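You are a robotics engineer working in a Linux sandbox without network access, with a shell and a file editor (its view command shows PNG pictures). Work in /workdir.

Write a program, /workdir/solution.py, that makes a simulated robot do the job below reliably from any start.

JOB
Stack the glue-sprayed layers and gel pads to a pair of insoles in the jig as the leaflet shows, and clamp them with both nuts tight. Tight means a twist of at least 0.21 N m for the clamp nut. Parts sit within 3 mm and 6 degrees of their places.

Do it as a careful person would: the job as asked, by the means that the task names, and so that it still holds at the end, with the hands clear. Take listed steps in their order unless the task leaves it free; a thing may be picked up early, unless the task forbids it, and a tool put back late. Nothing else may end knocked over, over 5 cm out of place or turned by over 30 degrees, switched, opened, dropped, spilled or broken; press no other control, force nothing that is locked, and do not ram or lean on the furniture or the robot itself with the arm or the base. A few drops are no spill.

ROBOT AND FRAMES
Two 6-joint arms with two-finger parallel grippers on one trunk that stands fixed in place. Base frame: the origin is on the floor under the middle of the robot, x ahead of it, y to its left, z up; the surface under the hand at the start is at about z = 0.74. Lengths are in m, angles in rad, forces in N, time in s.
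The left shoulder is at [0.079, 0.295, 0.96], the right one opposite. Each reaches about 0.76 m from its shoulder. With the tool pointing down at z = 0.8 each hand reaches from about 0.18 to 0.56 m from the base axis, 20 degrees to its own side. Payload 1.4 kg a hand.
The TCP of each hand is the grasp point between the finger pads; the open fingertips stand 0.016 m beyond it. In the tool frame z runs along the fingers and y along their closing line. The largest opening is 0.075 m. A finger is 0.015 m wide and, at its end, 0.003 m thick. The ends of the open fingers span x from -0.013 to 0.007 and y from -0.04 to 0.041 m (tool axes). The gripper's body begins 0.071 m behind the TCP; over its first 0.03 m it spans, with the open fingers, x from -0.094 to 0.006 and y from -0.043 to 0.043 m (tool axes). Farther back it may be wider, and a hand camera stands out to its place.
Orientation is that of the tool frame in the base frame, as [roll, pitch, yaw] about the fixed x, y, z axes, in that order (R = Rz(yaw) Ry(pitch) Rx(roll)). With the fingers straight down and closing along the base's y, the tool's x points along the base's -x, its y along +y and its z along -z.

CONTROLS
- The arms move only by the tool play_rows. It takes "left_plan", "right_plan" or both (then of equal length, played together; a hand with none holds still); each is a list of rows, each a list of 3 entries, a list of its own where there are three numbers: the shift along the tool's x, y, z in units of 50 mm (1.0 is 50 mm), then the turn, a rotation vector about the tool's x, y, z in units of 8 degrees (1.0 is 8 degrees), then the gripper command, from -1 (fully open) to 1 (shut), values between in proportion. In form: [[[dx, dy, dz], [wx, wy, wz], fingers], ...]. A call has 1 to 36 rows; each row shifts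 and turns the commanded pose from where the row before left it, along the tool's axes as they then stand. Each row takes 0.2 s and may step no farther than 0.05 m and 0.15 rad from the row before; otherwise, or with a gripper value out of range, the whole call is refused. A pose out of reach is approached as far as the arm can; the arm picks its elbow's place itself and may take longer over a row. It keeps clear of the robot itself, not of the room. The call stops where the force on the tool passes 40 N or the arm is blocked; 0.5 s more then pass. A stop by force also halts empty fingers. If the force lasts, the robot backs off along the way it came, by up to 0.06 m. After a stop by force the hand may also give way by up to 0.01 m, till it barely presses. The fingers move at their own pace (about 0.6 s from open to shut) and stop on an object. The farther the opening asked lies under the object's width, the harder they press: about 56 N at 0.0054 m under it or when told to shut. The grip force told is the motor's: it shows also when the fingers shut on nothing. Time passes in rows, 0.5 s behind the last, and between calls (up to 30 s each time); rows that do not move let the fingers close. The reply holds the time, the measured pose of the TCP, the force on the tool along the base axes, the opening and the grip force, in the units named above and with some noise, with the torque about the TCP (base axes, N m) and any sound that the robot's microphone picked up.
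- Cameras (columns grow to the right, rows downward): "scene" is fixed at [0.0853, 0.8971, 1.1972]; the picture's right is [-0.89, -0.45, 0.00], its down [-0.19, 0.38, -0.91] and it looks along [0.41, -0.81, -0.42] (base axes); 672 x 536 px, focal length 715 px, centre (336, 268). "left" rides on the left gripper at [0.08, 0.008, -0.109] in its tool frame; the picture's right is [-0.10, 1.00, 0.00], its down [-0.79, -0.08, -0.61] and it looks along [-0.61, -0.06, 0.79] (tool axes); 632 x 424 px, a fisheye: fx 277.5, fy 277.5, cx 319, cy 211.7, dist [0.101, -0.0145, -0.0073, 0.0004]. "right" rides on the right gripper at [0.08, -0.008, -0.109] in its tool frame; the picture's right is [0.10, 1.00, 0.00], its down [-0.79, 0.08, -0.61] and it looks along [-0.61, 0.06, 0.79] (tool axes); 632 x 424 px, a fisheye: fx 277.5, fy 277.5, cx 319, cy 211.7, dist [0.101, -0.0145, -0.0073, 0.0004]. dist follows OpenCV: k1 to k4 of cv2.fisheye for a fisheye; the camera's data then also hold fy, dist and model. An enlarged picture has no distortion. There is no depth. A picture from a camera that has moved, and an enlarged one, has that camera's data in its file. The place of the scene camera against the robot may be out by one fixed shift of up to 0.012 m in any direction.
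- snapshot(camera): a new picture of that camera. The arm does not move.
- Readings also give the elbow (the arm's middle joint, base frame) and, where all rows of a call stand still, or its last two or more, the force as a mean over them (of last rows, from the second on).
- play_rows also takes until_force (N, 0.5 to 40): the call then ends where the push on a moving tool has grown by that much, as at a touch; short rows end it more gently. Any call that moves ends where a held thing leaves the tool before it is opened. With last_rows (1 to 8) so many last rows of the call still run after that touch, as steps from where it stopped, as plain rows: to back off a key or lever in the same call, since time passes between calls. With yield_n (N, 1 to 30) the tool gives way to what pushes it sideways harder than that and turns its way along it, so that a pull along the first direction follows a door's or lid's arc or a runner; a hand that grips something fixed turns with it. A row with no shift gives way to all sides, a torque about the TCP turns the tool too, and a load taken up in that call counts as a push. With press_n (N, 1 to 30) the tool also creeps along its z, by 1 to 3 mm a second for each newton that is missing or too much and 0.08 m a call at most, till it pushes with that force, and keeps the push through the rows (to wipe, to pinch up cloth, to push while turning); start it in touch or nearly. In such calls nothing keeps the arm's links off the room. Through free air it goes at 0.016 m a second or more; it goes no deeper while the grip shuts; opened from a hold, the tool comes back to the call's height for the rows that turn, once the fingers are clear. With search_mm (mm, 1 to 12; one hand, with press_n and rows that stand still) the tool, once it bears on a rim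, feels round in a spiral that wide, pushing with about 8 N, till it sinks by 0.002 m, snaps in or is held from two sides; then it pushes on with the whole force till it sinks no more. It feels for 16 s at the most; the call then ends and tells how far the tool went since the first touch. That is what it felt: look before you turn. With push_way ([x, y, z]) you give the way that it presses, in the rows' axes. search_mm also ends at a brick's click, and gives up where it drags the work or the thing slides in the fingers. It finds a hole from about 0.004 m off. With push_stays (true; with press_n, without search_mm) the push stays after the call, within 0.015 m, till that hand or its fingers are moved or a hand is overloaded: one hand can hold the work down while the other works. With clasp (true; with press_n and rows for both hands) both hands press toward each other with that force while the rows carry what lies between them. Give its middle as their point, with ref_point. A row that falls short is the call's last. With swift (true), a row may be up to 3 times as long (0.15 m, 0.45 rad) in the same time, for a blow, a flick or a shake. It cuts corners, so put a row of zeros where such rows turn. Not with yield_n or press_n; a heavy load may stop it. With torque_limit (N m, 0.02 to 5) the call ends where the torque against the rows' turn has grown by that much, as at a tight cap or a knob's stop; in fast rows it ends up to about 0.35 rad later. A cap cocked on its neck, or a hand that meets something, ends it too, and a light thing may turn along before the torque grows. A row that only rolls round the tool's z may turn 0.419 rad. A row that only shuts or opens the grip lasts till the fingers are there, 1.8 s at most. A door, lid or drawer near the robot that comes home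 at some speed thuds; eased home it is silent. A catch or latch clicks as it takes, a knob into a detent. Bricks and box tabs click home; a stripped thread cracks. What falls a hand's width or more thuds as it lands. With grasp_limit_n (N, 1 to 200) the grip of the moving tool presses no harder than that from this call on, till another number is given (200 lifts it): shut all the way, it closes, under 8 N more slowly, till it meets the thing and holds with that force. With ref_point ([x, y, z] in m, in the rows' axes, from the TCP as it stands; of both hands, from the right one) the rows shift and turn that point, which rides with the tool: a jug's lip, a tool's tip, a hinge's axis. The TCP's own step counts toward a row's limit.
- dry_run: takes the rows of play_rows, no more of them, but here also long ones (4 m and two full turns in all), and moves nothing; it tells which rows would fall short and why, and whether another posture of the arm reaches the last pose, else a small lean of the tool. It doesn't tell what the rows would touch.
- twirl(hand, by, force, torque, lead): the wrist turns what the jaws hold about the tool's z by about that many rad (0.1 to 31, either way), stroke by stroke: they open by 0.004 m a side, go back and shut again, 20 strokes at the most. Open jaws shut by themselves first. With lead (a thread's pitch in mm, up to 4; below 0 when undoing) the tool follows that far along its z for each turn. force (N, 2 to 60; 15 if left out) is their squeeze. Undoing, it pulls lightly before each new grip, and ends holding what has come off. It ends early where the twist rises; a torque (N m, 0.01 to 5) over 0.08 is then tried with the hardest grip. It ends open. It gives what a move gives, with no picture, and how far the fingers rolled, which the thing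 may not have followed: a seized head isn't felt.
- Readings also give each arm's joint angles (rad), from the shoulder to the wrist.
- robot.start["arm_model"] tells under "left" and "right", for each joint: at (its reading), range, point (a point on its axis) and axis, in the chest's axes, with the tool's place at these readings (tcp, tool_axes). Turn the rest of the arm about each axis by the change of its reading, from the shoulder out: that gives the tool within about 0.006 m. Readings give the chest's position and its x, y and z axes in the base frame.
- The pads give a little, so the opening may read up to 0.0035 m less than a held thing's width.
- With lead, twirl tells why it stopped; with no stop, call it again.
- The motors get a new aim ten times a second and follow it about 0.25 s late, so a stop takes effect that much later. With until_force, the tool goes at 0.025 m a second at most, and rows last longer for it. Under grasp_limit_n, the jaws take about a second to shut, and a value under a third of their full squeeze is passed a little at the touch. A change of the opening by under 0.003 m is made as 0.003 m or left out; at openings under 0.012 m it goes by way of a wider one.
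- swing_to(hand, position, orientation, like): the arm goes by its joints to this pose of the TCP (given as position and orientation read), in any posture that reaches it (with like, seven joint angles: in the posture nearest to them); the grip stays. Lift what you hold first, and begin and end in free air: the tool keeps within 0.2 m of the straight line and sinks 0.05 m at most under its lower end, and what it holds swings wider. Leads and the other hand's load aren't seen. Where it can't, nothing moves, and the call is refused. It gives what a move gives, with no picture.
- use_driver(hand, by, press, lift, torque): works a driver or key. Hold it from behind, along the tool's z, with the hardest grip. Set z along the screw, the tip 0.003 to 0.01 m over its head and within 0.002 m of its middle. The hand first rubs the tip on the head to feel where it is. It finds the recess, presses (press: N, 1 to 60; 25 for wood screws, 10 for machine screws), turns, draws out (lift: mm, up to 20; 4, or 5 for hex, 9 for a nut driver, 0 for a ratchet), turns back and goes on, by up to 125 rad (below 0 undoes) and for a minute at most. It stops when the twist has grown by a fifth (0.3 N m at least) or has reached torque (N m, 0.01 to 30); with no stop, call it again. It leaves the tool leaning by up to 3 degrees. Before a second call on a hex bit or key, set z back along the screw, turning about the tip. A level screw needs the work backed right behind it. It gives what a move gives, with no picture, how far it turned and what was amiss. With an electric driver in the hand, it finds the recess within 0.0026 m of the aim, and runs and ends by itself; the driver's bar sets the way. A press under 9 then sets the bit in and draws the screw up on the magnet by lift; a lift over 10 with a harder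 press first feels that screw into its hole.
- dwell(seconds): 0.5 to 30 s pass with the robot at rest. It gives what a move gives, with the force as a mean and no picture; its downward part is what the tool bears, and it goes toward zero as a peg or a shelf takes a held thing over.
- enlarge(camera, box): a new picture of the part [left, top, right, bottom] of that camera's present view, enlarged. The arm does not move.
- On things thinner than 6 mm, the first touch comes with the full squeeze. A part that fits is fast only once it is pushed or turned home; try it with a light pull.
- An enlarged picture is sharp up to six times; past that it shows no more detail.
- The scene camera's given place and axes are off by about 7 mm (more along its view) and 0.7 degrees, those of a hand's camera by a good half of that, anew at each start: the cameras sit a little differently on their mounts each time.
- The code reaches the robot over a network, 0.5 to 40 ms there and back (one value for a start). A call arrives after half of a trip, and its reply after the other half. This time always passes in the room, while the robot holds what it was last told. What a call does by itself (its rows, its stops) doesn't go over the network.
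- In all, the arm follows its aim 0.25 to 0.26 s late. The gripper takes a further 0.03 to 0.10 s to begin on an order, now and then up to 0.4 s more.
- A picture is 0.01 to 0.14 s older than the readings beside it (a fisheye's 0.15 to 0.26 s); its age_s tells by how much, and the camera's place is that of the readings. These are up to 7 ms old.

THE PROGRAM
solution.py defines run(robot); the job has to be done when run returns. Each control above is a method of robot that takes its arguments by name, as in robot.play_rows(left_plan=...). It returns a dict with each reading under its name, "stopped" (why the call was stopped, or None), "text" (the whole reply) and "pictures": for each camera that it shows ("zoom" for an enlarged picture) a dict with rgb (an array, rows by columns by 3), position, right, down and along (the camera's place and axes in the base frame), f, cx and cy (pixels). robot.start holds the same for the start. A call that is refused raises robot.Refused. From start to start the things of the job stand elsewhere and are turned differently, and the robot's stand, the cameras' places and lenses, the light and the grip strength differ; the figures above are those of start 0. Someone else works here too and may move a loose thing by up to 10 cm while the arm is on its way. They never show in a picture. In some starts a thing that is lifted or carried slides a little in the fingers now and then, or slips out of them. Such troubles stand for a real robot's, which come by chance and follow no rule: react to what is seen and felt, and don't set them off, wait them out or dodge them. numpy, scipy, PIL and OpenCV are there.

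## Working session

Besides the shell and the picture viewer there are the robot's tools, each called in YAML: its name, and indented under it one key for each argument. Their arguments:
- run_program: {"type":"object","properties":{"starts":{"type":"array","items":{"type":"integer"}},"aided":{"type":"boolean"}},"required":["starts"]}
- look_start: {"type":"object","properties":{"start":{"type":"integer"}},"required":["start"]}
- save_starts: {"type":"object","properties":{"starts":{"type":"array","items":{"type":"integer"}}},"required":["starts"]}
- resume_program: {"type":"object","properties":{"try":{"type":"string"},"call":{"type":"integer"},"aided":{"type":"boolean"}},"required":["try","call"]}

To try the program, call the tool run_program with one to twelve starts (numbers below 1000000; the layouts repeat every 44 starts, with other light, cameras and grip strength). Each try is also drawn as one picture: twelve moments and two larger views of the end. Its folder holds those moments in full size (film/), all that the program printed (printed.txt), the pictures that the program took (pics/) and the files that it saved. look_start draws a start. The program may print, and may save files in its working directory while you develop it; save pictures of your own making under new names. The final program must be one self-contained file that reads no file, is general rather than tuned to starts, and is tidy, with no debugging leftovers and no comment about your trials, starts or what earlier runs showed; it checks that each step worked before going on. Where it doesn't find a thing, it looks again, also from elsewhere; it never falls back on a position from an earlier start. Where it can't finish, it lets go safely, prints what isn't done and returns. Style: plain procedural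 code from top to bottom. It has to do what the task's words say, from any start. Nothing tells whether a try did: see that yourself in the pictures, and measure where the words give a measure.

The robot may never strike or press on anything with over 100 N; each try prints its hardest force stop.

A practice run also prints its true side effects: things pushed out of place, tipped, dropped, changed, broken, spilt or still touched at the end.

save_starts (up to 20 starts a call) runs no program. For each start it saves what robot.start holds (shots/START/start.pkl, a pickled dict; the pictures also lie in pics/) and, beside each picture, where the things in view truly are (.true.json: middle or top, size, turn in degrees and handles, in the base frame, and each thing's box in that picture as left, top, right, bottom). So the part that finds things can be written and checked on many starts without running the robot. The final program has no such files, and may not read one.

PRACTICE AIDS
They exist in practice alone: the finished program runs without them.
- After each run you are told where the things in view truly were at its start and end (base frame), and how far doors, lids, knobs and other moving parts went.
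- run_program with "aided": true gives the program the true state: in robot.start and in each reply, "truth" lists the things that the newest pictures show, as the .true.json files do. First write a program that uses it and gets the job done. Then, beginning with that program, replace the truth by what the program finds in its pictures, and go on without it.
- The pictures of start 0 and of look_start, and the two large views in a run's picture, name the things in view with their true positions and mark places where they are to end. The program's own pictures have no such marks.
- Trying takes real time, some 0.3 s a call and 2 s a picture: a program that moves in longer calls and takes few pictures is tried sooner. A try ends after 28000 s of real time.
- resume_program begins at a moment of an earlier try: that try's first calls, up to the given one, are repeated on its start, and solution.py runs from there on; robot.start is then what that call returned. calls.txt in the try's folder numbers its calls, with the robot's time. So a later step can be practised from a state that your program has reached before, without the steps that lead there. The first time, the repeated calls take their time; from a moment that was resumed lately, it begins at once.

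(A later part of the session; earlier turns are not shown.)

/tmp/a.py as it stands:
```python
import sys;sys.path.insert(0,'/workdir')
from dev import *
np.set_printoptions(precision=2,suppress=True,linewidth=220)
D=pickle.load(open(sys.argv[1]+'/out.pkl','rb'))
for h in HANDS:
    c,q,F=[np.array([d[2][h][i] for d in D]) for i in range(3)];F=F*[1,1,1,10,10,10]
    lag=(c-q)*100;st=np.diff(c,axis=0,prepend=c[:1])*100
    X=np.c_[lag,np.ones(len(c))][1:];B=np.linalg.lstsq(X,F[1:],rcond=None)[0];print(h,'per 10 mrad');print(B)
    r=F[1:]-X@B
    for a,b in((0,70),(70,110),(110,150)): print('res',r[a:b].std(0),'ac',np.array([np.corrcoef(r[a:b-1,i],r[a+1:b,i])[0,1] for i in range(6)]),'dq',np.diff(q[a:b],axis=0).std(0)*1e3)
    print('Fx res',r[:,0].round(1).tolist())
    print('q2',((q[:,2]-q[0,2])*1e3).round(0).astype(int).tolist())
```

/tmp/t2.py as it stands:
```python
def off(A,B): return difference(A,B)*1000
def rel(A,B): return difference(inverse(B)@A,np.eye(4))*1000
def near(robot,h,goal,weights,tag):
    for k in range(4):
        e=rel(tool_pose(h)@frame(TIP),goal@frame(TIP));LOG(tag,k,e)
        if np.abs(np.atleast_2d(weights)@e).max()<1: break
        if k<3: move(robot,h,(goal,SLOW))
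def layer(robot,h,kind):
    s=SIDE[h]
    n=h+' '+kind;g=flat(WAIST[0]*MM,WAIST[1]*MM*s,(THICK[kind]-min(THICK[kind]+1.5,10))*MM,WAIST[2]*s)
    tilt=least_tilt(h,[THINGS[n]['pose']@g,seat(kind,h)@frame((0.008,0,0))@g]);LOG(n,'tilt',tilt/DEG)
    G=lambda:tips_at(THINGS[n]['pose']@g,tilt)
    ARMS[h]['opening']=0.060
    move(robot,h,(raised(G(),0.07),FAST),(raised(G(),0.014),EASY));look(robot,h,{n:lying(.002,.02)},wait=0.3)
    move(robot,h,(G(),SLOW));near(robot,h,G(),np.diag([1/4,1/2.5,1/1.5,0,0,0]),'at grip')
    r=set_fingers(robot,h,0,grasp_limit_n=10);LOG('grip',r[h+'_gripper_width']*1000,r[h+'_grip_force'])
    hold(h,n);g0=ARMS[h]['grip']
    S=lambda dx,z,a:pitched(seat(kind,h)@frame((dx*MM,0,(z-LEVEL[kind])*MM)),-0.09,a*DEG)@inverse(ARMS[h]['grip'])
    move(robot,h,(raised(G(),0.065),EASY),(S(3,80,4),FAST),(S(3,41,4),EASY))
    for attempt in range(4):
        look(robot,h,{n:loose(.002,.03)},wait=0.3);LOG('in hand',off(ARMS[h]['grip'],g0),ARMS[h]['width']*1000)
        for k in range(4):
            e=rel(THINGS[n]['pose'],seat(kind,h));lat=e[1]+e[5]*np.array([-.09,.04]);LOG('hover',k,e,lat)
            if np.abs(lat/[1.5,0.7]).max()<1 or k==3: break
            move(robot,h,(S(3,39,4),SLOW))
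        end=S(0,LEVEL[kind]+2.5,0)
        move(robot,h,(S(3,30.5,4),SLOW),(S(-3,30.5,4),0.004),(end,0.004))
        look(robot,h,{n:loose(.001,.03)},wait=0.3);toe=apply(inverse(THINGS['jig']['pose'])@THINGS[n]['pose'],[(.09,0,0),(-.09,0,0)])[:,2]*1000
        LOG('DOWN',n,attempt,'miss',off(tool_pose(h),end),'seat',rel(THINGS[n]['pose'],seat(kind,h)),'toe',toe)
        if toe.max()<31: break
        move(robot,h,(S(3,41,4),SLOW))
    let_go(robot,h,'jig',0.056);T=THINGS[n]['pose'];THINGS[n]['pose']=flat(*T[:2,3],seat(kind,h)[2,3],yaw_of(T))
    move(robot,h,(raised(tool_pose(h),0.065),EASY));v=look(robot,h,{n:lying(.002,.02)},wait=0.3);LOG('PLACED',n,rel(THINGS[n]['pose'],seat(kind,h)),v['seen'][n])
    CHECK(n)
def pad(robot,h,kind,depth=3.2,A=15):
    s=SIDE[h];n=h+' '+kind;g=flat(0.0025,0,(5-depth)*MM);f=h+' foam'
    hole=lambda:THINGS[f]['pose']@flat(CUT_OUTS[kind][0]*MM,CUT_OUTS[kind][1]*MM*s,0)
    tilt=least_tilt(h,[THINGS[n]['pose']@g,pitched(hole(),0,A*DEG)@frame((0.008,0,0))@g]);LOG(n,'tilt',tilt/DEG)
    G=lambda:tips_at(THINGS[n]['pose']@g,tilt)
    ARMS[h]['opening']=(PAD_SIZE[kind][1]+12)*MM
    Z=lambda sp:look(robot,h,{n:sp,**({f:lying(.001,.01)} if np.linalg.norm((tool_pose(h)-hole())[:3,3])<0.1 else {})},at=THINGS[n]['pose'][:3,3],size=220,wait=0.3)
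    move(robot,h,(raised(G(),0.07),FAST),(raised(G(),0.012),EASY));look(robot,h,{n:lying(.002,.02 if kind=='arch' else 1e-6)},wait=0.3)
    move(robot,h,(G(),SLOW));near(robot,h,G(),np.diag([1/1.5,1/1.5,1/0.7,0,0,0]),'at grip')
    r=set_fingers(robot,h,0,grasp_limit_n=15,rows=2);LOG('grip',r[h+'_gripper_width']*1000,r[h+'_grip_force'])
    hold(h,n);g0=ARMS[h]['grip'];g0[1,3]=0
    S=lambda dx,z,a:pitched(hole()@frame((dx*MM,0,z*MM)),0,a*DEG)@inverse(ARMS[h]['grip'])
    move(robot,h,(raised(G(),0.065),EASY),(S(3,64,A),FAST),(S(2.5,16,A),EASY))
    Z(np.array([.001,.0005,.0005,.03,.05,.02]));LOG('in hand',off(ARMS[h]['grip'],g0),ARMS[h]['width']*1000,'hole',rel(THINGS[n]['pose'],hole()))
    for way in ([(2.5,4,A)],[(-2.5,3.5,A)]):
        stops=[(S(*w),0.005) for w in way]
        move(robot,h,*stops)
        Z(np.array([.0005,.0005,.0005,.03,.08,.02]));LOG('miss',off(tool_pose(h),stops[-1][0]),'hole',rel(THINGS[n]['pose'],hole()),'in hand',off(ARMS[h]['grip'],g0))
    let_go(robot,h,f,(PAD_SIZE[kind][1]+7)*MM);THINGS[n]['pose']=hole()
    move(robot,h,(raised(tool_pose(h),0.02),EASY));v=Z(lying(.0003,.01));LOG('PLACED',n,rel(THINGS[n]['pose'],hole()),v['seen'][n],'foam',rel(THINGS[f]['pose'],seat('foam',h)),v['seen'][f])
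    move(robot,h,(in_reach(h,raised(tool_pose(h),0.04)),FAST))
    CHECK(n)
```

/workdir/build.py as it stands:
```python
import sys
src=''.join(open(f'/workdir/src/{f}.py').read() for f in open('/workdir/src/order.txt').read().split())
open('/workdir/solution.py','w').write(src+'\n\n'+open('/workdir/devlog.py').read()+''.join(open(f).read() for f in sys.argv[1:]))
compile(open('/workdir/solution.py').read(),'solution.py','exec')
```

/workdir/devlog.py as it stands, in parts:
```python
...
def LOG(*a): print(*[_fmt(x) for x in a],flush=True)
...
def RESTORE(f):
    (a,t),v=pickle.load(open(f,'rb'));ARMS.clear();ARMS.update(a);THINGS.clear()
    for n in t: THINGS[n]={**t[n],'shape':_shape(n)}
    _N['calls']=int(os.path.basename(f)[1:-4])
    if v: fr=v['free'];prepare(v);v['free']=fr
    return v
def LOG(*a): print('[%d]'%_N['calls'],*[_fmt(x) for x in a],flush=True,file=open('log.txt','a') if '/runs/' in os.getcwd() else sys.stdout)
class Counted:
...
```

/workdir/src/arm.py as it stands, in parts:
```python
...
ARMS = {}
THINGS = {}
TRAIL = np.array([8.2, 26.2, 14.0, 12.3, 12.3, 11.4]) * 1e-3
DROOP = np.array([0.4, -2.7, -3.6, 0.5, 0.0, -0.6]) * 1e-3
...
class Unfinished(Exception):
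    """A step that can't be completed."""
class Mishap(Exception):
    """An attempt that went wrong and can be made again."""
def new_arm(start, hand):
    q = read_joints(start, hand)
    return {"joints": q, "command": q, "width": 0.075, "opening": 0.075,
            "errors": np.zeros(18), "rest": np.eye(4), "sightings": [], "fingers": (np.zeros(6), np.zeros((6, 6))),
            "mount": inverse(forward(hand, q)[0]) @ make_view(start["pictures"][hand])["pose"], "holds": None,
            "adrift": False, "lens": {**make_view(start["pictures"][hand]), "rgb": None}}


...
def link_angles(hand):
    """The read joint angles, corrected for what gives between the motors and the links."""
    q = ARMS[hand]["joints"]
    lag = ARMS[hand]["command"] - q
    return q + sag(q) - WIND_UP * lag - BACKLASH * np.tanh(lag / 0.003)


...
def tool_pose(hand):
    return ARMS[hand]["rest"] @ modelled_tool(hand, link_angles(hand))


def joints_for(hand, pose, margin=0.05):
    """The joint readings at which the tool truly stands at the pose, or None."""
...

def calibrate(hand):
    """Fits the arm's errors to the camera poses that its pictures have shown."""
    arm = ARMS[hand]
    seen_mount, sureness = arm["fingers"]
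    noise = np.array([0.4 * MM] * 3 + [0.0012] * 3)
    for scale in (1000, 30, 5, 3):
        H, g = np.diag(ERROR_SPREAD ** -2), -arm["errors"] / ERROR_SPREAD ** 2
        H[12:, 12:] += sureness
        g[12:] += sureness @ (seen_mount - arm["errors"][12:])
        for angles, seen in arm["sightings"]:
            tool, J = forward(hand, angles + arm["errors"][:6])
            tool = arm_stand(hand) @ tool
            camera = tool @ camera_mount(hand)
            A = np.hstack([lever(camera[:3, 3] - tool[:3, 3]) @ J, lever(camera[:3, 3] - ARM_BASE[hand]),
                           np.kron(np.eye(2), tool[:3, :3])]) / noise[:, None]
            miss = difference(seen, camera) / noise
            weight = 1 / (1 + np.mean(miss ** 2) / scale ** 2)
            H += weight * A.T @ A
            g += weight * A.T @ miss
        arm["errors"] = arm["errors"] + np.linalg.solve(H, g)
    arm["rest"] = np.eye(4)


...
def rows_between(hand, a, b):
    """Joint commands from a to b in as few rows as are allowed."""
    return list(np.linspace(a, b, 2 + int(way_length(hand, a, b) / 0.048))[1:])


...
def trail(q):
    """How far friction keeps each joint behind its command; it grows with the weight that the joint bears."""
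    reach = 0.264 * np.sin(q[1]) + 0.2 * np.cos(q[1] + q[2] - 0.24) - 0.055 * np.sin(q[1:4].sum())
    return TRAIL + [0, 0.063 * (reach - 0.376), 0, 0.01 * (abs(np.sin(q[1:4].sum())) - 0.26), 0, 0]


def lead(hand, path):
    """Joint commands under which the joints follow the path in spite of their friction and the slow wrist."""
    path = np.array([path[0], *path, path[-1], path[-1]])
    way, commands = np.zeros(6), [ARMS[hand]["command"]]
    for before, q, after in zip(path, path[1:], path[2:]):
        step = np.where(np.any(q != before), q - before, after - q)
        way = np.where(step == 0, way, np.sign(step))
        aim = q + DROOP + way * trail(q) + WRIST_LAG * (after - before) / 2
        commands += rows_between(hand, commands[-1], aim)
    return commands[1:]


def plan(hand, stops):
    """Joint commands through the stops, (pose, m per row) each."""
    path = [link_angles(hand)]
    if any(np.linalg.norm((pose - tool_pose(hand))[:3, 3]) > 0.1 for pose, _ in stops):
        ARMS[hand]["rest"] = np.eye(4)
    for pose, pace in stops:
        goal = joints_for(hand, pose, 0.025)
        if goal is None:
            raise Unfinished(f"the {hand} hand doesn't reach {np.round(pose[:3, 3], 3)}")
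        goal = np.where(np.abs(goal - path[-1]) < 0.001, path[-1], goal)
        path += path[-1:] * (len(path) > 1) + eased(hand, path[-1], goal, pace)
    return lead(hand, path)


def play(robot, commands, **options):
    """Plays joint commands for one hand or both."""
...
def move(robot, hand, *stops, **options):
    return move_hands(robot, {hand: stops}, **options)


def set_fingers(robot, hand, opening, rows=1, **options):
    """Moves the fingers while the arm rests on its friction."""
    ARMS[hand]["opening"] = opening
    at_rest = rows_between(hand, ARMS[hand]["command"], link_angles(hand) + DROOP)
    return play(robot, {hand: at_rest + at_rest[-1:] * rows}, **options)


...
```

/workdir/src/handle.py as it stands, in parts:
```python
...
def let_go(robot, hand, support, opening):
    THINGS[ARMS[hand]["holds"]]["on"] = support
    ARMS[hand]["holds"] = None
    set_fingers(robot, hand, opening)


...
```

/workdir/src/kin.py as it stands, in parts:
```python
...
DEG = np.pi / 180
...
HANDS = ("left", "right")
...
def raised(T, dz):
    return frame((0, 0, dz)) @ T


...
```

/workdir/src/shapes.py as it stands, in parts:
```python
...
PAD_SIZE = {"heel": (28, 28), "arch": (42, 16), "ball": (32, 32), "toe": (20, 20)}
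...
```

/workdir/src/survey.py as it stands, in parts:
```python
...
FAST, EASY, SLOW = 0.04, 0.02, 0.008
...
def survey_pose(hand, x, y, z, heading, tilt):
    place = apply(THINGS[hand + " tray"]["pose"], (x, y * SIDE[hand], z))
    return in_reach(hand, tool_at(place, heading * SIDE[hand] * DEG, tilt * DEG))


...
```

```bash
cd /workdir && python /tmp/a.py runs/018_start15 | sed 's/  */ /g; s/, / /g'
```

```text
left per 10 mrad
[[ 0.41 -0.89 0.18 -0.31 0.03 0.05]
 [-1.64 -0.09 0.48 -0.05 -0.07 -0. ]
 [ 1.37 -0.08 0.56 -0.04 -0.1 0.07]
 [ 3.39 0.24 0.79 0.03 0.09 -0.03]
 [ 0.5 0.22 0.27 -0.36 0.1 -0.13]
 [ 0.82 0.15 -0.12 0.02 0.08 -0.27]
 [-0.72 -0.11 -0.2 -0.02 -0.11 0.09]]
res [1.46 0.52 0.52 0.24 0.27 0.25] ac [ 0.28 -0.16 0.04 0.01 -0.13 -0.02] dq [1.59 0.65 0.46 1.17 0.97 0.69]
res [1.69 0.56 0.65 0.25 0.3 0.22] ac [0.23 0.16 0.23 0. 0.07 0.18] dq [1.23 0.47 2.99 2.24 1.11 0.52]
res [1.25 0.48 0.54 0.19 0.21 0.19] ac [ 0.5 0.09 0.25 -0.02 0.06 0.16] dq [0.63 0.21 1. 1.13 0.16 0.28]
Fx res [2.4 0.4 0.2 1.2 2.0 1.0 1.0 -2.9 -1.6 0.7 -0.5 0.0 -0.5 -1.0 -2.3 -0.4 -1.5 -0.4 -0.4 0.5 0.2 -0.1 2.4 2.0 2.7 1.1 0.4 0.7 1.4 1.1 -0.0 0.3 0.1 0.4 0.9 -1.0 -0.9 1.2 -1.9 2.8 2.9 0.3 -0.9 -1.5 0.7 -1.5 -1.5 -0.0 0.5 2.1 1.6 1.5 2.2 0.4 0.1 0.8 1.1 -1.3 2.9 0.4 3.7 -0.8 -0.5 -2.0 0.1 3.0 2.0 -0.7 -1.8 -2.5 -2.1 0.2 -2.5 -1.2 1.8 -0.6 0.3 1.5 -1.2 0.9 1.4 2.3 1.1 -0.0 -0.1 1.0 -0.3 1.6 2.1 -2.7 2.5 -1.3 -1.9 -3.2 -4.0 -1.1 -2.3 -1.9 -3.0 -0.6 0.6 -1.3 -2.3 -0.7 -0.5 -2.6 0.7 -1.6 -1.3 -3.0 -3.4 -2.0 -2.7 -0.7 0.4 -0.7 0.6 0.6 2.0 -0.8 -0.1 -0.0 0.2 -0.8 1.2 1.5 3.0 1.0 0.1 1.4 0.6 -0.1 -0.5 1.2 0.7 -0.4 -2.5 -0.2 0.2 0.8 0.7 0.5 -0.3 -0.6 -1.0 -0.2 -0.6 1.6 1.2 1.1]
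q2 [0 -1 -2 -1 1 1 1 1 1 1 1 0 1 1 0 0 0 0 0 0 0 0 0 0 0 1 1 1 2 1 1 1 2 1 1 1 2 1 1 1 1 1 0 1 0 0 0 1 1 1 0 1 0 0 0 0 0 0 0 2 2 2 2 2 2 2 2 2 2 2 2 -1 -2 -2 -2 -2 -2 -3 6 6 6 6 7 7 6 6 5 5 5 6 2 -2 -1 -11 -11 -12 -14 -14 -14 -19 -29 -30 -30 -30 -35 -38 -39 -39 -41 -41 -41 -47 -49 -49 -48 -48 -49 -48 -48 -48 -49 -49 -50 -50 -50 -51 -50 -50 -50 -50 -50 -50 -50 -50 -50 -51 -51 -51 -51 -51 -51 -51 -52 -52 -52 -52 -52 -52 -53 -52 -52]
right per 10 mrad
[[ 1.81 -0.48 0.14 -0.33 0.07 -0.19]
 [-1.31 -0.01 0.49 -0.01 -0.02 0.06]
 [ 0.29 -0.06 0.32 -0. -0.14 0.08]
 [ 1.39 -0. 0.03 0.07 -0.23 -0.08]
 [ 0.61 -0.39 0.02 -0.33 0.07 0.06]
 [-0.05 0.03 0.06 0.08 0.07 -0.21]
 [ 0.05 -0.14 0.1 -0.02 -0. 0.1 ]]
res [1.94 0.49 0.52 0.24 0.3 0.26] ac [ 0.28 0.03 0.06 0.03 -0.13 0.04] dq [1.5 0.52 1.14 1.25 0.95 0.73]
res [1.89 0.53 0.63 0.28 0.26 0.23] ac [ 0.09 0.06 0.03 0.07 0.1 -0.24] dq [1.3 0.63 0.7 1.27 0.92 0.65]
res [1.37 0.43 0.61 0.2 0.25 0.22] ac [ 0.7 -0.34 -0.06 0.11 0.41 0.33] dq [0.61 0.16 0.83 0.28 0.26 0.35]
Fx res [-4.2 -4.2 -3.4 -1.2 0.1 0.8 -2.0 -0.4 -1.2 -3.1 -2.8 -3.8 -3.1 -1.1 -1.4 -0.0 -0.1 -3.9 -2.8 0.0 0.2 1.4 0.6 0.6 -3.4 1.4 -0.4 -2.5 2.7 -1.2 -1.9 -2.0 -4.0 -4.9 -1.8 -3.8 -1.1 1.0 0.6 0.1 0.0 -1.4 -0.5 1.7 -1.3 2.2 2.2 1.1 0.7 0.3 -3.6 -0.0 -3.2 -1.1 -1.1 -0.7 2.0 -1.4 2.8 -0.1 -0.6 -2.2 -2.4 -4.2 1.3 0.6 0.8 -3.6 -0.4 -3.4 1.2 -2.4 -0.9 1.5 -2.2 -1.9 -0.1 -1.0 -3.3 -0.5 1.4 0.4 2.6 -1.6 2.8 0.8 -1.5 -2.0 -0.4 3.1 2.7 -0.3 -1.5 1.9 2.7 -2.2 -2.8 1.2 1.5 1.3 2.0 2.0 -0.8 0.6 3.2 -0.4 0.3 -1.1 4.4 1.3 1.1 2.1 1.9 1.4 1.4 3.9 2.1 3.4 4.3 4.4 3.8 2.4 2.0 2.1 -0.2 -0.2 -0.5 -0.7 0.1 1.3 1.9 0.2 0.8 2.8 1.5 1.9 1.4 1.5 1.7 1.8 0.2 0.8 2.2 2.3 1.8 1.9 1.2 -0.4 -0.4 -1.5]
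q2 [0 -1 -2 -3 -2 -2 -2 -2 -2 -4 -4 -4 -4 -4 -4 -4 -4 -3 -4 -4 -3 -3 -4 -4 -4 -4 -4 -4 -4 -4 -4 -4 -4 -4 -6 -7 -8 -8 -7 -7 -7 -7 -8 -7 -7 -7 -7 -6 -6 -6 -7 -13 -12 -18 -18 -18 -18 -18 -18 -17 -18 -17 -18 -18 -20 -17 -17 -18 -19 -19 -19 -18 -20 -20 -19 -20 -20 -19 -21 -20 -20 -20 -20 -19 -19 -20 -20 -20 -20 -20 -19 -20 -20 -20 -20 -19 -20 -19 -19 -18 -17 -18 -18 -18 -18 -16 -17 -16 -16 -16 -16 -16 -15 -15 -15 -15 -15 -15 -15 -14 -12 -7 -8 -8 -8 -8 -8 -8 -8 -8 -8 -8 -8 -8 -7 -7 -7 -7 -7 -7 -7 -7 -7 -7 -7 -7 -7 -7 -7 -7 -7]
```

```bash
cd /workdir && python - <<'EOF'
s=open('src/arm.py').read()
s=s.replace("[8.2, 26.2, 14.0, 12.3, 12.3, 11.4]","[7.8, 25.0, 11.0, 11.5, 12.0, 11.0]")
s=s.replace('''        commands += rows_between(hand, commands[-1], aim)
    return commands[1:]''','''        commands += rows_between(hand, commands[-1], aim)
    ARMS[hand]["way"] = way
    return commands[1:]''')
s=s.replace('''def set_fingers(robot, hand, opening, rows=1, **options):
    """Moves the fingers while the arm rests on its friction."""
    ARMS[hand]["opening"] = opening
''','''def nudge(robot, hand, goal, rows=1):
    """A short move that goes on from the present command, and so keeps what that is off by."""
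    arm, q = ARMS[hand], link_angles(hand)
    step = reached_by(hand, goal) - q
    way = np.where(np.abs(step) < 0.0012, arm["way"], np.sign(step))
    start = arm["command"] + 0.9 * (way - arm["way"]) * trail(q)
    commands = rows_between(hand, arm["command"], start + step / rows)
    arm["way"] = way
    return play(robot, {hand: commands + [start + step * k / rows for k in range(2, rows + 1)]})


def set_fingers(robot, hand, opening, rows=1, **options):
    """Moves the fingers while the arm rests on its friction."""
    ARMS[hand].update(opening=opening, way=np.zeros(6))
''')
s=s.replace('''        goal = joints_for(hand, pose, 0.025)
        if goal is None:
            raise Unfinished(f"the {hand} hand doesn't reach {np.round(pose[:3, 3], 3)}")
''','''        goal = reached_by(hand, pose)
''')
s=s.replace('''def calibrate(hand):''','''def reached_by(hand, pose):
    q = joints_for(hand, pose, 0.025)
    if q is None:
        raise Mishap(f"the {hand} hand doesn't reach {np.round(pose[:3, 3], 3)}")
    return q


def calibrate(hand):''')
s=s.replace('"adrift": False,','"adrift": False, "way": np.zeros(6),')
open('src/arm.py','w').write(s)
s=open('/tmp/t2.py').read()
s=s.replace("if k<3: move(robot,h,(goal,SLOW))","if k<5: nudge(robot,h,goal)").replace("for k in range(4):\n        e=rel(tool_pose","for k in range(6):\n        e=rel(tool_pose")
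s=s.replace("move(robot,h,(S(3,39,4),SLOW))","nudge(robot,h,S(3,39,4))")
a=s.index("    move(robot,h,(raised(G(),0.065),EASY),(S(3,64,A)");b=s.index("    let_go(robot,h,f")
s=s[:a]+'''    up=PAD_SIZE[kind][0]/2*np.sin(A*DEG)+5
    move(robot,h,(raised(G(),0.065),EASY),(S(3,64,A),FAST),(S(2.5,up+5,A),EASY))
    Z(np.array([.001,.0005,.0005,.03,.05,.02]));LOG('in hand',off(ARMS[h]['grip'],g0),ARMS[h]['width']*1000)
    near(robot,h,S(2.5,up+1.5,A),np.diag([1/1.2,1/.7,1/2,0,0,0]),'hover')
    for w,rows in (((2.5,up-4,A),1),((-4,up-3.5,A),1)):
        T=S(*w);nudge(robot,h,T,rows);LOG('read miss',off(tool_pose(h),T)[:3])
    Z(np.array([.0005,.0005,.0005,.03,.08,.02]));LOG('hole',rel(THINGS[n]['pose'],hole()),'up',up)
'''+s[b:]
s=s.replace("depth=3.2,A=15","depth=3.0,A=17")
open('/tmp/t2.py','w').write(s)
EOF
cat > /tmp/r.py <<'EOF'
def run(robot):
    robot=Counted(robot);RESTORE('/workdir/runs/015_start13/st/c083.pkl')
    for h in HANDS[::-1]:
        o='left' if h=='right' else 'right'
        move(robot,o,(survey_pose(o,-0.15,-0.02,0.12,0,10),FAST))
        for kind in ('heel','arch','ball','toe'): pad(robot,h,kind)
EOF
python build.py /tmp/t2.py /tmp/r.py
cat > lg.sh <<'EOF'
#!/bin/bash
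cut -c1-${W:-190} runs/$1/log.txt | grep -v '] look\|checkpoint\|] camera\|] fingers\|] errors\|] tray\|] jig' | sed 's/  */ /g; s/\[ /[/g; s/\(\.[0-9]\)[0-9]\b/\1/g'
EOF
chmod +x lg.sh
```

```text
(no output)
```

resume_program:
  try: "015_start13"
  call: 83

```text
start 13: the program crashed; ended at 319 s after 110 calls; force stops 0; side effects: none; picture: runs/019_start13/film.png
truly, at the start (base frame, m): lay-up jig middle [0.495, 0.01, 0.772], turned -90.0 degrees; left-foot fibre board middle [0.517, 0.208, 0.758], turned -89.0 degrees; left-foot cut-out foam layer middle [0.516, 0.308, 0.759], turned -89.0 degrees; left-foot top cover middle [0.514, 0.408, 0.758], turned -89.0 degrees; left-foot press block middle [0.354, 0.251, 0.756], turned 1.0 degrees; heel gel pad middle [0.386, 0.426, 0.758], turned -89.0 degrees; arch gel pad middle [0.318, 0.435, 0.758], turned -89.0 degrees; ball gel pad middle [0.313, 0.385, 0.758], turned -89.0 degrees; toe gel pad middle [0.383, 0.379, 0.758], turned -89.0 degrees; right-foot fibre board middle [0.511, -0.189, 0.758], turned -90.0 degrees; right-foot cut-out foam layer middle [0.511, -0.289, 0.759], turned -90.0 degrees; right-foot top cover middle [0.51, -0.389, 0.758], turned -90.0 degrees; right-foot press block middle [0.348, -0.232, 0.756], turned 180.0 degrees; heel gel pad middle [0.382, -0.407, 0.758], turned -90.0 degrees; arch gel pad middle [0.313, -0.417, 0.758], turned -90.0 degrees; ball gel pad middle [0.309, -0.367, 0.758], turned -90.0 degrees
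truly, at the end (base frame, m): lay-up jig middle [0.495, 0.01, 0.772], turned -90.0 degrees; left-foot fibre board middle [0.494, 0.063, 0.755], turned -90.0 degrees; left-foot cut-out foam layer middle [0.494, 0.063, 0.759], turned -90.0 degrees; left-foot top cover middle [0.514, 0.408, 0.758], turned -89.0 degrees; left-foot press block middle [0.354, 0.251, 0.756], turned 1.0 degrees; heel gel pad middle [0.427, 0.055, 0.759], turned -94.0 degrees; arch gel pad middle [0.48, 0.062, 0.759], turned -90.0 degrees; ball gel pad middle [0.529, 0.063, 0.759], turned -83.0 degrees; toe gel pad middle [0.383, 0.379, 0.758], turned -89.0 degrees; right-foot fibre board middle [0.495, -0.043, 0.755], turned -90.0 degrees; right-foot cut-out foam layer middle [0.494, -0.043, 0.759], turned -90.0 degrees; right-foot top cover middle [0.51, -0.389, 0.758], turned -90.0 degrees; right-foot press block middle [0.348, -0.232, 0.756], turned 180.0 degrees; heel gel pad middle [0.428, -0.034, 0.759], turned -88.0 degrees; arch gel pad middle [0.479, -0.043, 0.759], turned -91.0 degrees; ball gel pad middle [0.53, -0.044, 0.759], turned -90.0 degrees
Traceback (most recent call last):
  File "solution.py", line 1147, in run
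    for kind in ('heel','arch','ball','toe'): pad(robot,h,kind)
                                              ~~~^^^^^^^^^^^^^^
  File "solution.py", line 1134, in pad
    near(robot,h,S(2.5,up+1.5,A),np.diag([1/1.2,1/.7,1/2,0,0,0]),'hover')
    ~~~~^^^^^^^^^^^^^^^^^^^^^^^^^^^^^^^^^^^^^^^^^^^^^^^^^^^^^^^^^^^^^^^^^
  File "solution.py", line 1091, in near
    if k<5: nudge(robot,h,goal)
            ~~~~~^^^^^^^^^^^^^^
  File "solution.py", line 729, in nudge
    return play(robot, {hand: commands + [start + step * k / rows for k in range(2, rows + 1)]})
  File "solution.py", line 709, in play
    raise Mishap(reply["stopped"])
<run_path>.Mishap: stopped in row 2 (left hand): the held thing left the tool; the commanded pose is now the measured one
```

```bash
cd /workdir && ./lg.sh 019_start13
```

```text
[84] right heel tilt 0.0
[87] at grip 0 [-1.8 0.2 -0.8 3.0 -7.0 -4.5]
[88] at grip 1 [0.7 0.1 0.6 -0.3 3.0 -1.9]
[89] grip 26.9 15.6
[91] in hand [-0.4 -0.1 -0.1 78.6 -20.9 -12.6] 26.9
[91] hover 0 [-2.8 2.1 -5.2 73.2 -24.1 -9.9]
[92] hover 1 [1.5 -5.0 2.6 24.3 4.7 6.9]
[93] hover 2 [1. 2.4 2.5 -12.5 6.8 -0.8]
[94] hover 3 [-1.6 2.7 -1.7 -12.9 -6.3 -5.0]
[95] hover 4 [-0.1 0.1 -1.7 2.1 -3.5 -0.8]
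[96] read miss [-0.1 0.4 0.7]
[97] read miss [7.4 1.8 -0.7]
[98] hole [3.4 2.0 5.2 1.5 -277.3 -2.7] up 9.0
[101] PLACED right heel [-0.1 -0.4 -0. -0. -0. -0.1] 59/0.4 foam [-0.4 -0.3 0. -0. 0. -3.3] 274/0.9
[102] right arch tilt 0.0
[105] at grip 0 [-2.1 -0.7 -0.4 0.9 -10.4 -1.7]
[106] at grip 1 [0.4 -0.1 -0.1 -0.7 -1.2 3.6]
[107] grip 15.2 14.6
[110] in hand [-1.2 0.0 0.4 4.2 1.1 3.3 ] 15.2
[110] hover 0 [-1.5 0.5 -1.2 3.2 1.0 5.7 ]
[111] hover 1 [2.2 -1.4 2.2 7.3 6.5 2.8]
[112] hover 2 [1.7 -1.4 2.2 6.5 4.8 -0.9]
[113] hover 3 [-0.8 0.2 0.3 -2.3 -3.5 -4.5]
[114] read miss [2.8 2.9 6.0]
[115] read miss [5.3 0.6 0.1]
[116] hole [0.4 0.0 6.8 16.7 -334.1 32.4] up 11.1
[119] PLACED right arch [0.3 0.1 -0. -0. 0. -0.7] 68/1.0 foam [-2.1 0.3 0. -0. 0. -18.2] 317/0.8
[120] right ball tilt 2.0
[123] at grip 0 [-0.5 -0.3 0.5 1.0 -4.8 0.8]
[124] grip 31.2 11.5
[126] in hand [-0.9 0.2 0.3 -28.6 -13.4 6.1] 31.2
[126] hover 0 [-0.2 1.4 -2.5 -26.7 -15.8 10.8]
[127] hover 1 [-0.5 -0.4 1.1 -4.8 -2.8 6.1 ]
[128] read miss [4.3 0.7 0.1]
[129] read miss [4.0 -1.2 -0.4]
[130] hole [0.7 -0.3 4.7 3.5 -315.8 4.1] up 9.6
[133] PLACED right ball [0.2 -0.1 -0. -0. 0. -0.1 ] 68/1.0 foam [-1.6 -0.2 0. -0. 0. -10.9] 248/0.8
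[134] right toe tilt 10.0
[137] at grip 0 [-0.9 -0.7 -0.3 1.5 -6.2 2.6]
[138] grip 18.7 13.1
[140] in hand [-0.5 -0.0 0.1 25.9 -3.7 -9.2] 18.7
[140] hover 0 [0.4 0.4 0.1 24.8 2.2 -12.5]
[141] read miss [-0.9 -0.4 -0.2]
[142] read miss [4.1 -1.0 2.0]
[143] hole [-0.0 0.5 6.3 3.3 -306.0 -6.1] up 7.9
[146] PLACED right toe [-0.2 0.4 -0. 0. -0. 0.1] 41/0.6 foam [-1.3 -0.7 0. -0. 0. -4.9] 183/0.9
[148] left heel tilt 0.0
[151] at grip 0 [0.1 0.7 0.8 0.1 -3.1 -1.0]
[152] at grip 1 [1.8 -0. 0.5 0.1 5.4 -10.0]
[153] at grip 2 [0.6 0.1 0.0 0.3 2.9 6.3]
[154] grip 26.9 14.9
[156] in hand [-0.2 0.0 0.1 -62.4 -13.2 11.4] 26.9
[156] hover 0 [-2.6 3.3 -2.8 -65.6 -10.0 10.9]
[157] hover 1 [1.7 1.3 2.1 -18.5 2.7 9.6]
[158] hover 2 [0.5 -2.2 0.6 13.9 1.0 0.9]
[159] hover 3 [-1.4 -2. -0. 10.2 -6.3 -5.6]
[160] hover 4 [-2.5 0.3 0.1 -1.1 -12.3 0.0]
[161] hover 5 [-0.0 1.2 -0.4 -4.0 -1.0 2.1]
[162] read miss [-0.4 -0.0 2.0]
[163] read miss [4.3 -0.4 -0.3]
[164] hole [0.5 0.0 5.8 2.1 -291.8 7.7] up 9.0
[167] PLACED left heel [0.3 0.1 -0. 0. 0. 0.1] 60/1.0 foam [-0.3 0.9 0. 0. 0. -2.6] 307/0.9
[168] left arch tilt 0.0
[171] at grip 0 [-0.0 0.4 -0.4 -2.6 -4. 0.8]
[172] grip 15.2 7.9
[175] in hand [0.0 -0.1 -0.3 -1.3 -1.1 -3.6] 15.2
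[175] hover 0 [-0.3 3.4 -0.6 -7.8 0.0 -10.0]
[176] hover 1 [-0.2 1.5 -0.5 -5.6 -1.0 -3.6 ]
[177] hover 2 [-1.3 -0.9 -0.4 4.5 -4.9 6.5 ]
[178] hover 3 [-1.8 -2.0 -0.4 7.6 -6.1 -2.3]
[179] hover 4 [0.9 0.4 0.2 -2.2 2.7 4.6]
[180] read miss [0.9 -0.1 1.1]
[181] read miss [3.6 0.2 -3.0]
[182] hole [0.4 0.1 5.2 -5.5 -292.9 -2.3] up 11.1
[185] PLACED left arch [0.1 0. -0. -0. 0. -3.3] 85/1.0 foam [-1.0 0.8 0. 0. 0. 5.3] 320/0.8
[186] left ball tilt 2.0
[189] at grip 0 [1.0 1.1 -0.6 -5.5 2.9 -7.8]
[190] grip 31.2 10.8
[192] in hand [-0.6 0.1 -0.6 -161.4 -14.0 34.4] 30.8
[192] hover 0 [-1.4 3.4 -3.0 -165.1 -10.5 27.7]
[193] SAID ['stopped in row 2 (left hand): the held thing left the tool; the commanded pose is now the measured one']
```

```bash
cd /workdir && ls && wc -l src/*.py devlog.py build.py dev.py && cat src/kin.py src/cam.py
```

```text
ba.py
build.py
dev.py
devlog.py
k0.py
lg.sh
mont.py
pics
runs
shots
solution.py
src
start0
sv.py
  234 src/arm.py
   42 src/cam.py
  207 src/edges.py
   42 src/handle.py
  130 src/kin.py
  105 src/look.py
  131 src/shapes.py
  143 src/survey.py
   48 devlog.py
    4 build.py
   26 dev.py
 1112 total
import time

import cv2
import numpy as np
from scipy.interpolate import CubicSpline
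from scipy.spatial.transform import Rotation

MM = 0.001
DEG = np.pi / 180
SIDE = {"left": 1, "right": -1}
HANDS = ("left", "right")
RANDOM = np.random.default_rng(0)


# ---------------------------------------------------------------- frames

def turn(vector):
    return cv2.Rodrigues(np.asarray(vector, float))[0]


def turn_vector(matrix):
    return Rotation.from_matrix(matrix).as_rotvec()


def frame(position=(0, 0, 0), rotation=None):
    T = np.eye(4)
    T[:3, 3] = position
    if rotation is not None:
        T[:3, :3] = rotation
    return T


def flat(x, y, z, yaw=0.0):
    return frame((x, y, z), turn((0, 0, yaw)))


def inverse(T):
    return np.linalg.inv(T)


def apply(T, points):
    return np.asarray(points) @ T[:3, :3].T + T[:3, 3]


def yaw_of(T):
    return np.arctan2(T[1, 0], T[0, 0])


def wrap(angle):
    return (angle + np.pi) % (2 * np.pi) - np.pi


def unit(v):
    return v / np.maximum(np.linalg.norm(v, axis=-1, keepdims=True), 1e-12)


def raised(T, dz):
    return frame((0, 0, dz)) @ T


def pointing(heading, tilt):
    """Tool axes with a level closing line and the fingers tilted from straight down toward the heading."""
    return turn((0, 0, heading)) @ turn((0, -tilt, 0)) @ np.diag([-1.0, 1.0, -1.0])


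def difference(A, B):
    """Shift and turn (base axes) that lead from pose B to pose A."""
    return np.r_[A[:3, 3] - B[:3, 3], turn_vector(A[:3, :3] @ B[:3, :3].T)]


def displaced(T, step):
    return frame(T[:3, 3] + step[:3], turn(step[3:]) @ T[:3, :3])


def lever(offset):
    """Carries a small shift and turn over to a point at that offset."""
    return np.block([[np.eye(3), np.cross(offset, np.eye(3))], [np.zeros((3, 3)), np.eye(3)]])


# ---------------------------------------------------------------- kinematics

ARM_BASE = {hand: np.array([0.06, 0.3 * SIDE[hand], 0.96]) for hand in HANDS}
LINKS = np.array([[0.02, 0, 0], [0, 0, 0.264], [0.245, 0, 0.06], [0, 0, -0.074], [0, 0, 0], [-0.044, 0, -0.1663]])
AXES = np.eye(3)[[2, 1, 1, 1, 0, 2]]
JOINT_LOW = np.array([-2.5, -1.535, -1.535, -3.106, -1.535, -2.059])
JOINT_HIGH = np.array([2.5, 2.059, 1.483, -0.035, 1.535, 2.059])


def forward(hand, q):
    """Tool pose and Jacobian at the joint angles q."""
    R, p = np.eye(3), ARM_BASE[hand]
    points, axes = [], []
    for axis, angle, link in zip(AXES, q, LINKS):
        points.append(p)
        axes.append(R @ axis)
        R = R @ turn(axis * angle)
        p = p + R @ link
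    axes = np.array(axes)
    return frame(p, R * [-1, 1, -1]), np.vstack([np.cross(axes, p - np.array(points)).T, axes.T])


def solve_arm(hand, T, margin=0.03):
    """Joint angles for a tool pose, or None where it is not in reach with that margin (rad)."""
    R = T[:3, :3] * [-1, 1, -1]
    wrist = T[:3, 3] - R @ LINKS[5] - ARM_BASE[hand]
    azimuth = np.arctan2(wrist[1], wrist[0])
    R = turn((0, 0, -azimuth)) @ R
    pitch, roll, spin = np.arctan2(R[0, 2], R[2, 2]), -np.arcsin(R[1, 2]), np.arctan2(R[1, 0], R[1, 1])
    out = np.hypot(wrist[0], wrist[1]) - LINKS[0, 0] - LINKS[3, 2] * np.sin(pitch)
    up = wrist[2] - LINKS[3, 2] * np.cos(pitch)
    upper, fore = LINKS[1, 2], np.linalg.norm(LINKS[2])
    cosine = (out ** 2 + up ** 2 - upper ** 2 - fore ** 2) / (2 * upper * fore)
    if abs(cosine) > np.cos(0.1 + 5 * margin):
        return None
    bend = np.arccos(cosine)
    shoulder = np.arctan2(out, up) - np.arctan2(fore * np.sin(bend), upper + fore * cosine)
    elbow = bend - np.arctan2(LINKS[2, 0], LINKS[2, 2])
    q = np.array([azimuth, shoulder, elbow, pitch - shoulder - elbow, roll, spin])
    return q if np.all(q > JOINT_LOW + margin) and np.all(q < JOINT_HIGH - margin) else None


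def read_joints(reply, hand):
    """Joint angles from a reply, refined with the tool's pose reading."""
    a, s = reply[hand + "_joint angles"], SIDE[hand]
    q = np.array([-s * a[0], a[1], a[3] - np.pi / 2, a[4] - np.pi / 2, s * (a[5] - np.pi / 2), s * a[6]])
    T, J = forward(hand, q)
    read = frame(reply[hand + "_position"], Rotation.from_euler("xyz", reply[hand + "_orientation"]).as_matrix())
    weight = np.array([5, 5, 5, 1, 1, 1.0])
    A = J * weight[:, None]
    return q + np.linalg.solve(A.T @ A + np.eye(6), A.T @ (difference(read, T) * weight))


# ---------------------------------------------------------------- cameras

def make_view(picture):
    """A picture with its lens and the camera pose that the robot reports."""
    u, _, vt = np.linalg.svd(np.column_stack([picture["right"], picture["down"], picture["along"]]))
    dist = picture.get("dist")
    return {"rgb": picture["rgb"], "pose": frame(picture["position"], u @ vt), "f": float(picture["f"]),
            "centre": np.array([picture["cx"], picture["cy"]]) - (0.5 if dist is None else 0.62), "dist": dist,
            "size": np.array(picture["rgb"].shape[1::-1])}


def to_pixels(view, points):
    """Pixels of points given in the camera's frame."""
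    if view["dist"] is None:
        return points[..., :2] / np.maximum(points[..., 2:], 1e-3) * view["f"] + view["centre"]
    radius = np.maximum(np.linalg.norm(points[..., :2], axis=-1, keepdims=True), 1e-9)
    angle = np.minimum(np.arctan2(radius, points[..., 2:]), 1.6)
    bent = angle * np.polyval([*view["dist"][::-1], 1], angle ** 2)
    return points[..., :2] / radius * bent * view["f"] + view["centre"]


def project(view, points):
    return to_pixels(view, apply(inverse(view["pose"]), points))


def rays(view, pixels):
    """Unit directions (base axes) of pixels."""
    xy = (np.asarray(pixels, float) - view["centre"]) / view["f"]
    depth = np.ones_like(xy[..., :1])
    if view["dist"] is not None:
        bent = np.maximum(np.linalg.norm(xy, axis=-1, keepdims=True), 1e-9)
        table = np.linspace(0, 1.5, 600)
        angle = np.interp(bent, table * np.polyval([*view["dist"][::-1], 1], table ** 2), table)
        xy, depth = xy / bent * np.sin(angle), np.cos(angle)
    return unit(np.concatenate([xy, depth], -1)) @ view["pose"][:3, :3].T


def sample(image, pixels):
    pixels = np.asarray(pixels, np.float32)
    return cv2.remap(image, pixels[..., 0], pixels[..., 1], cv2.INTER_LINEAR, borderMode=cv2.BORDER_CONSTANT)
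```

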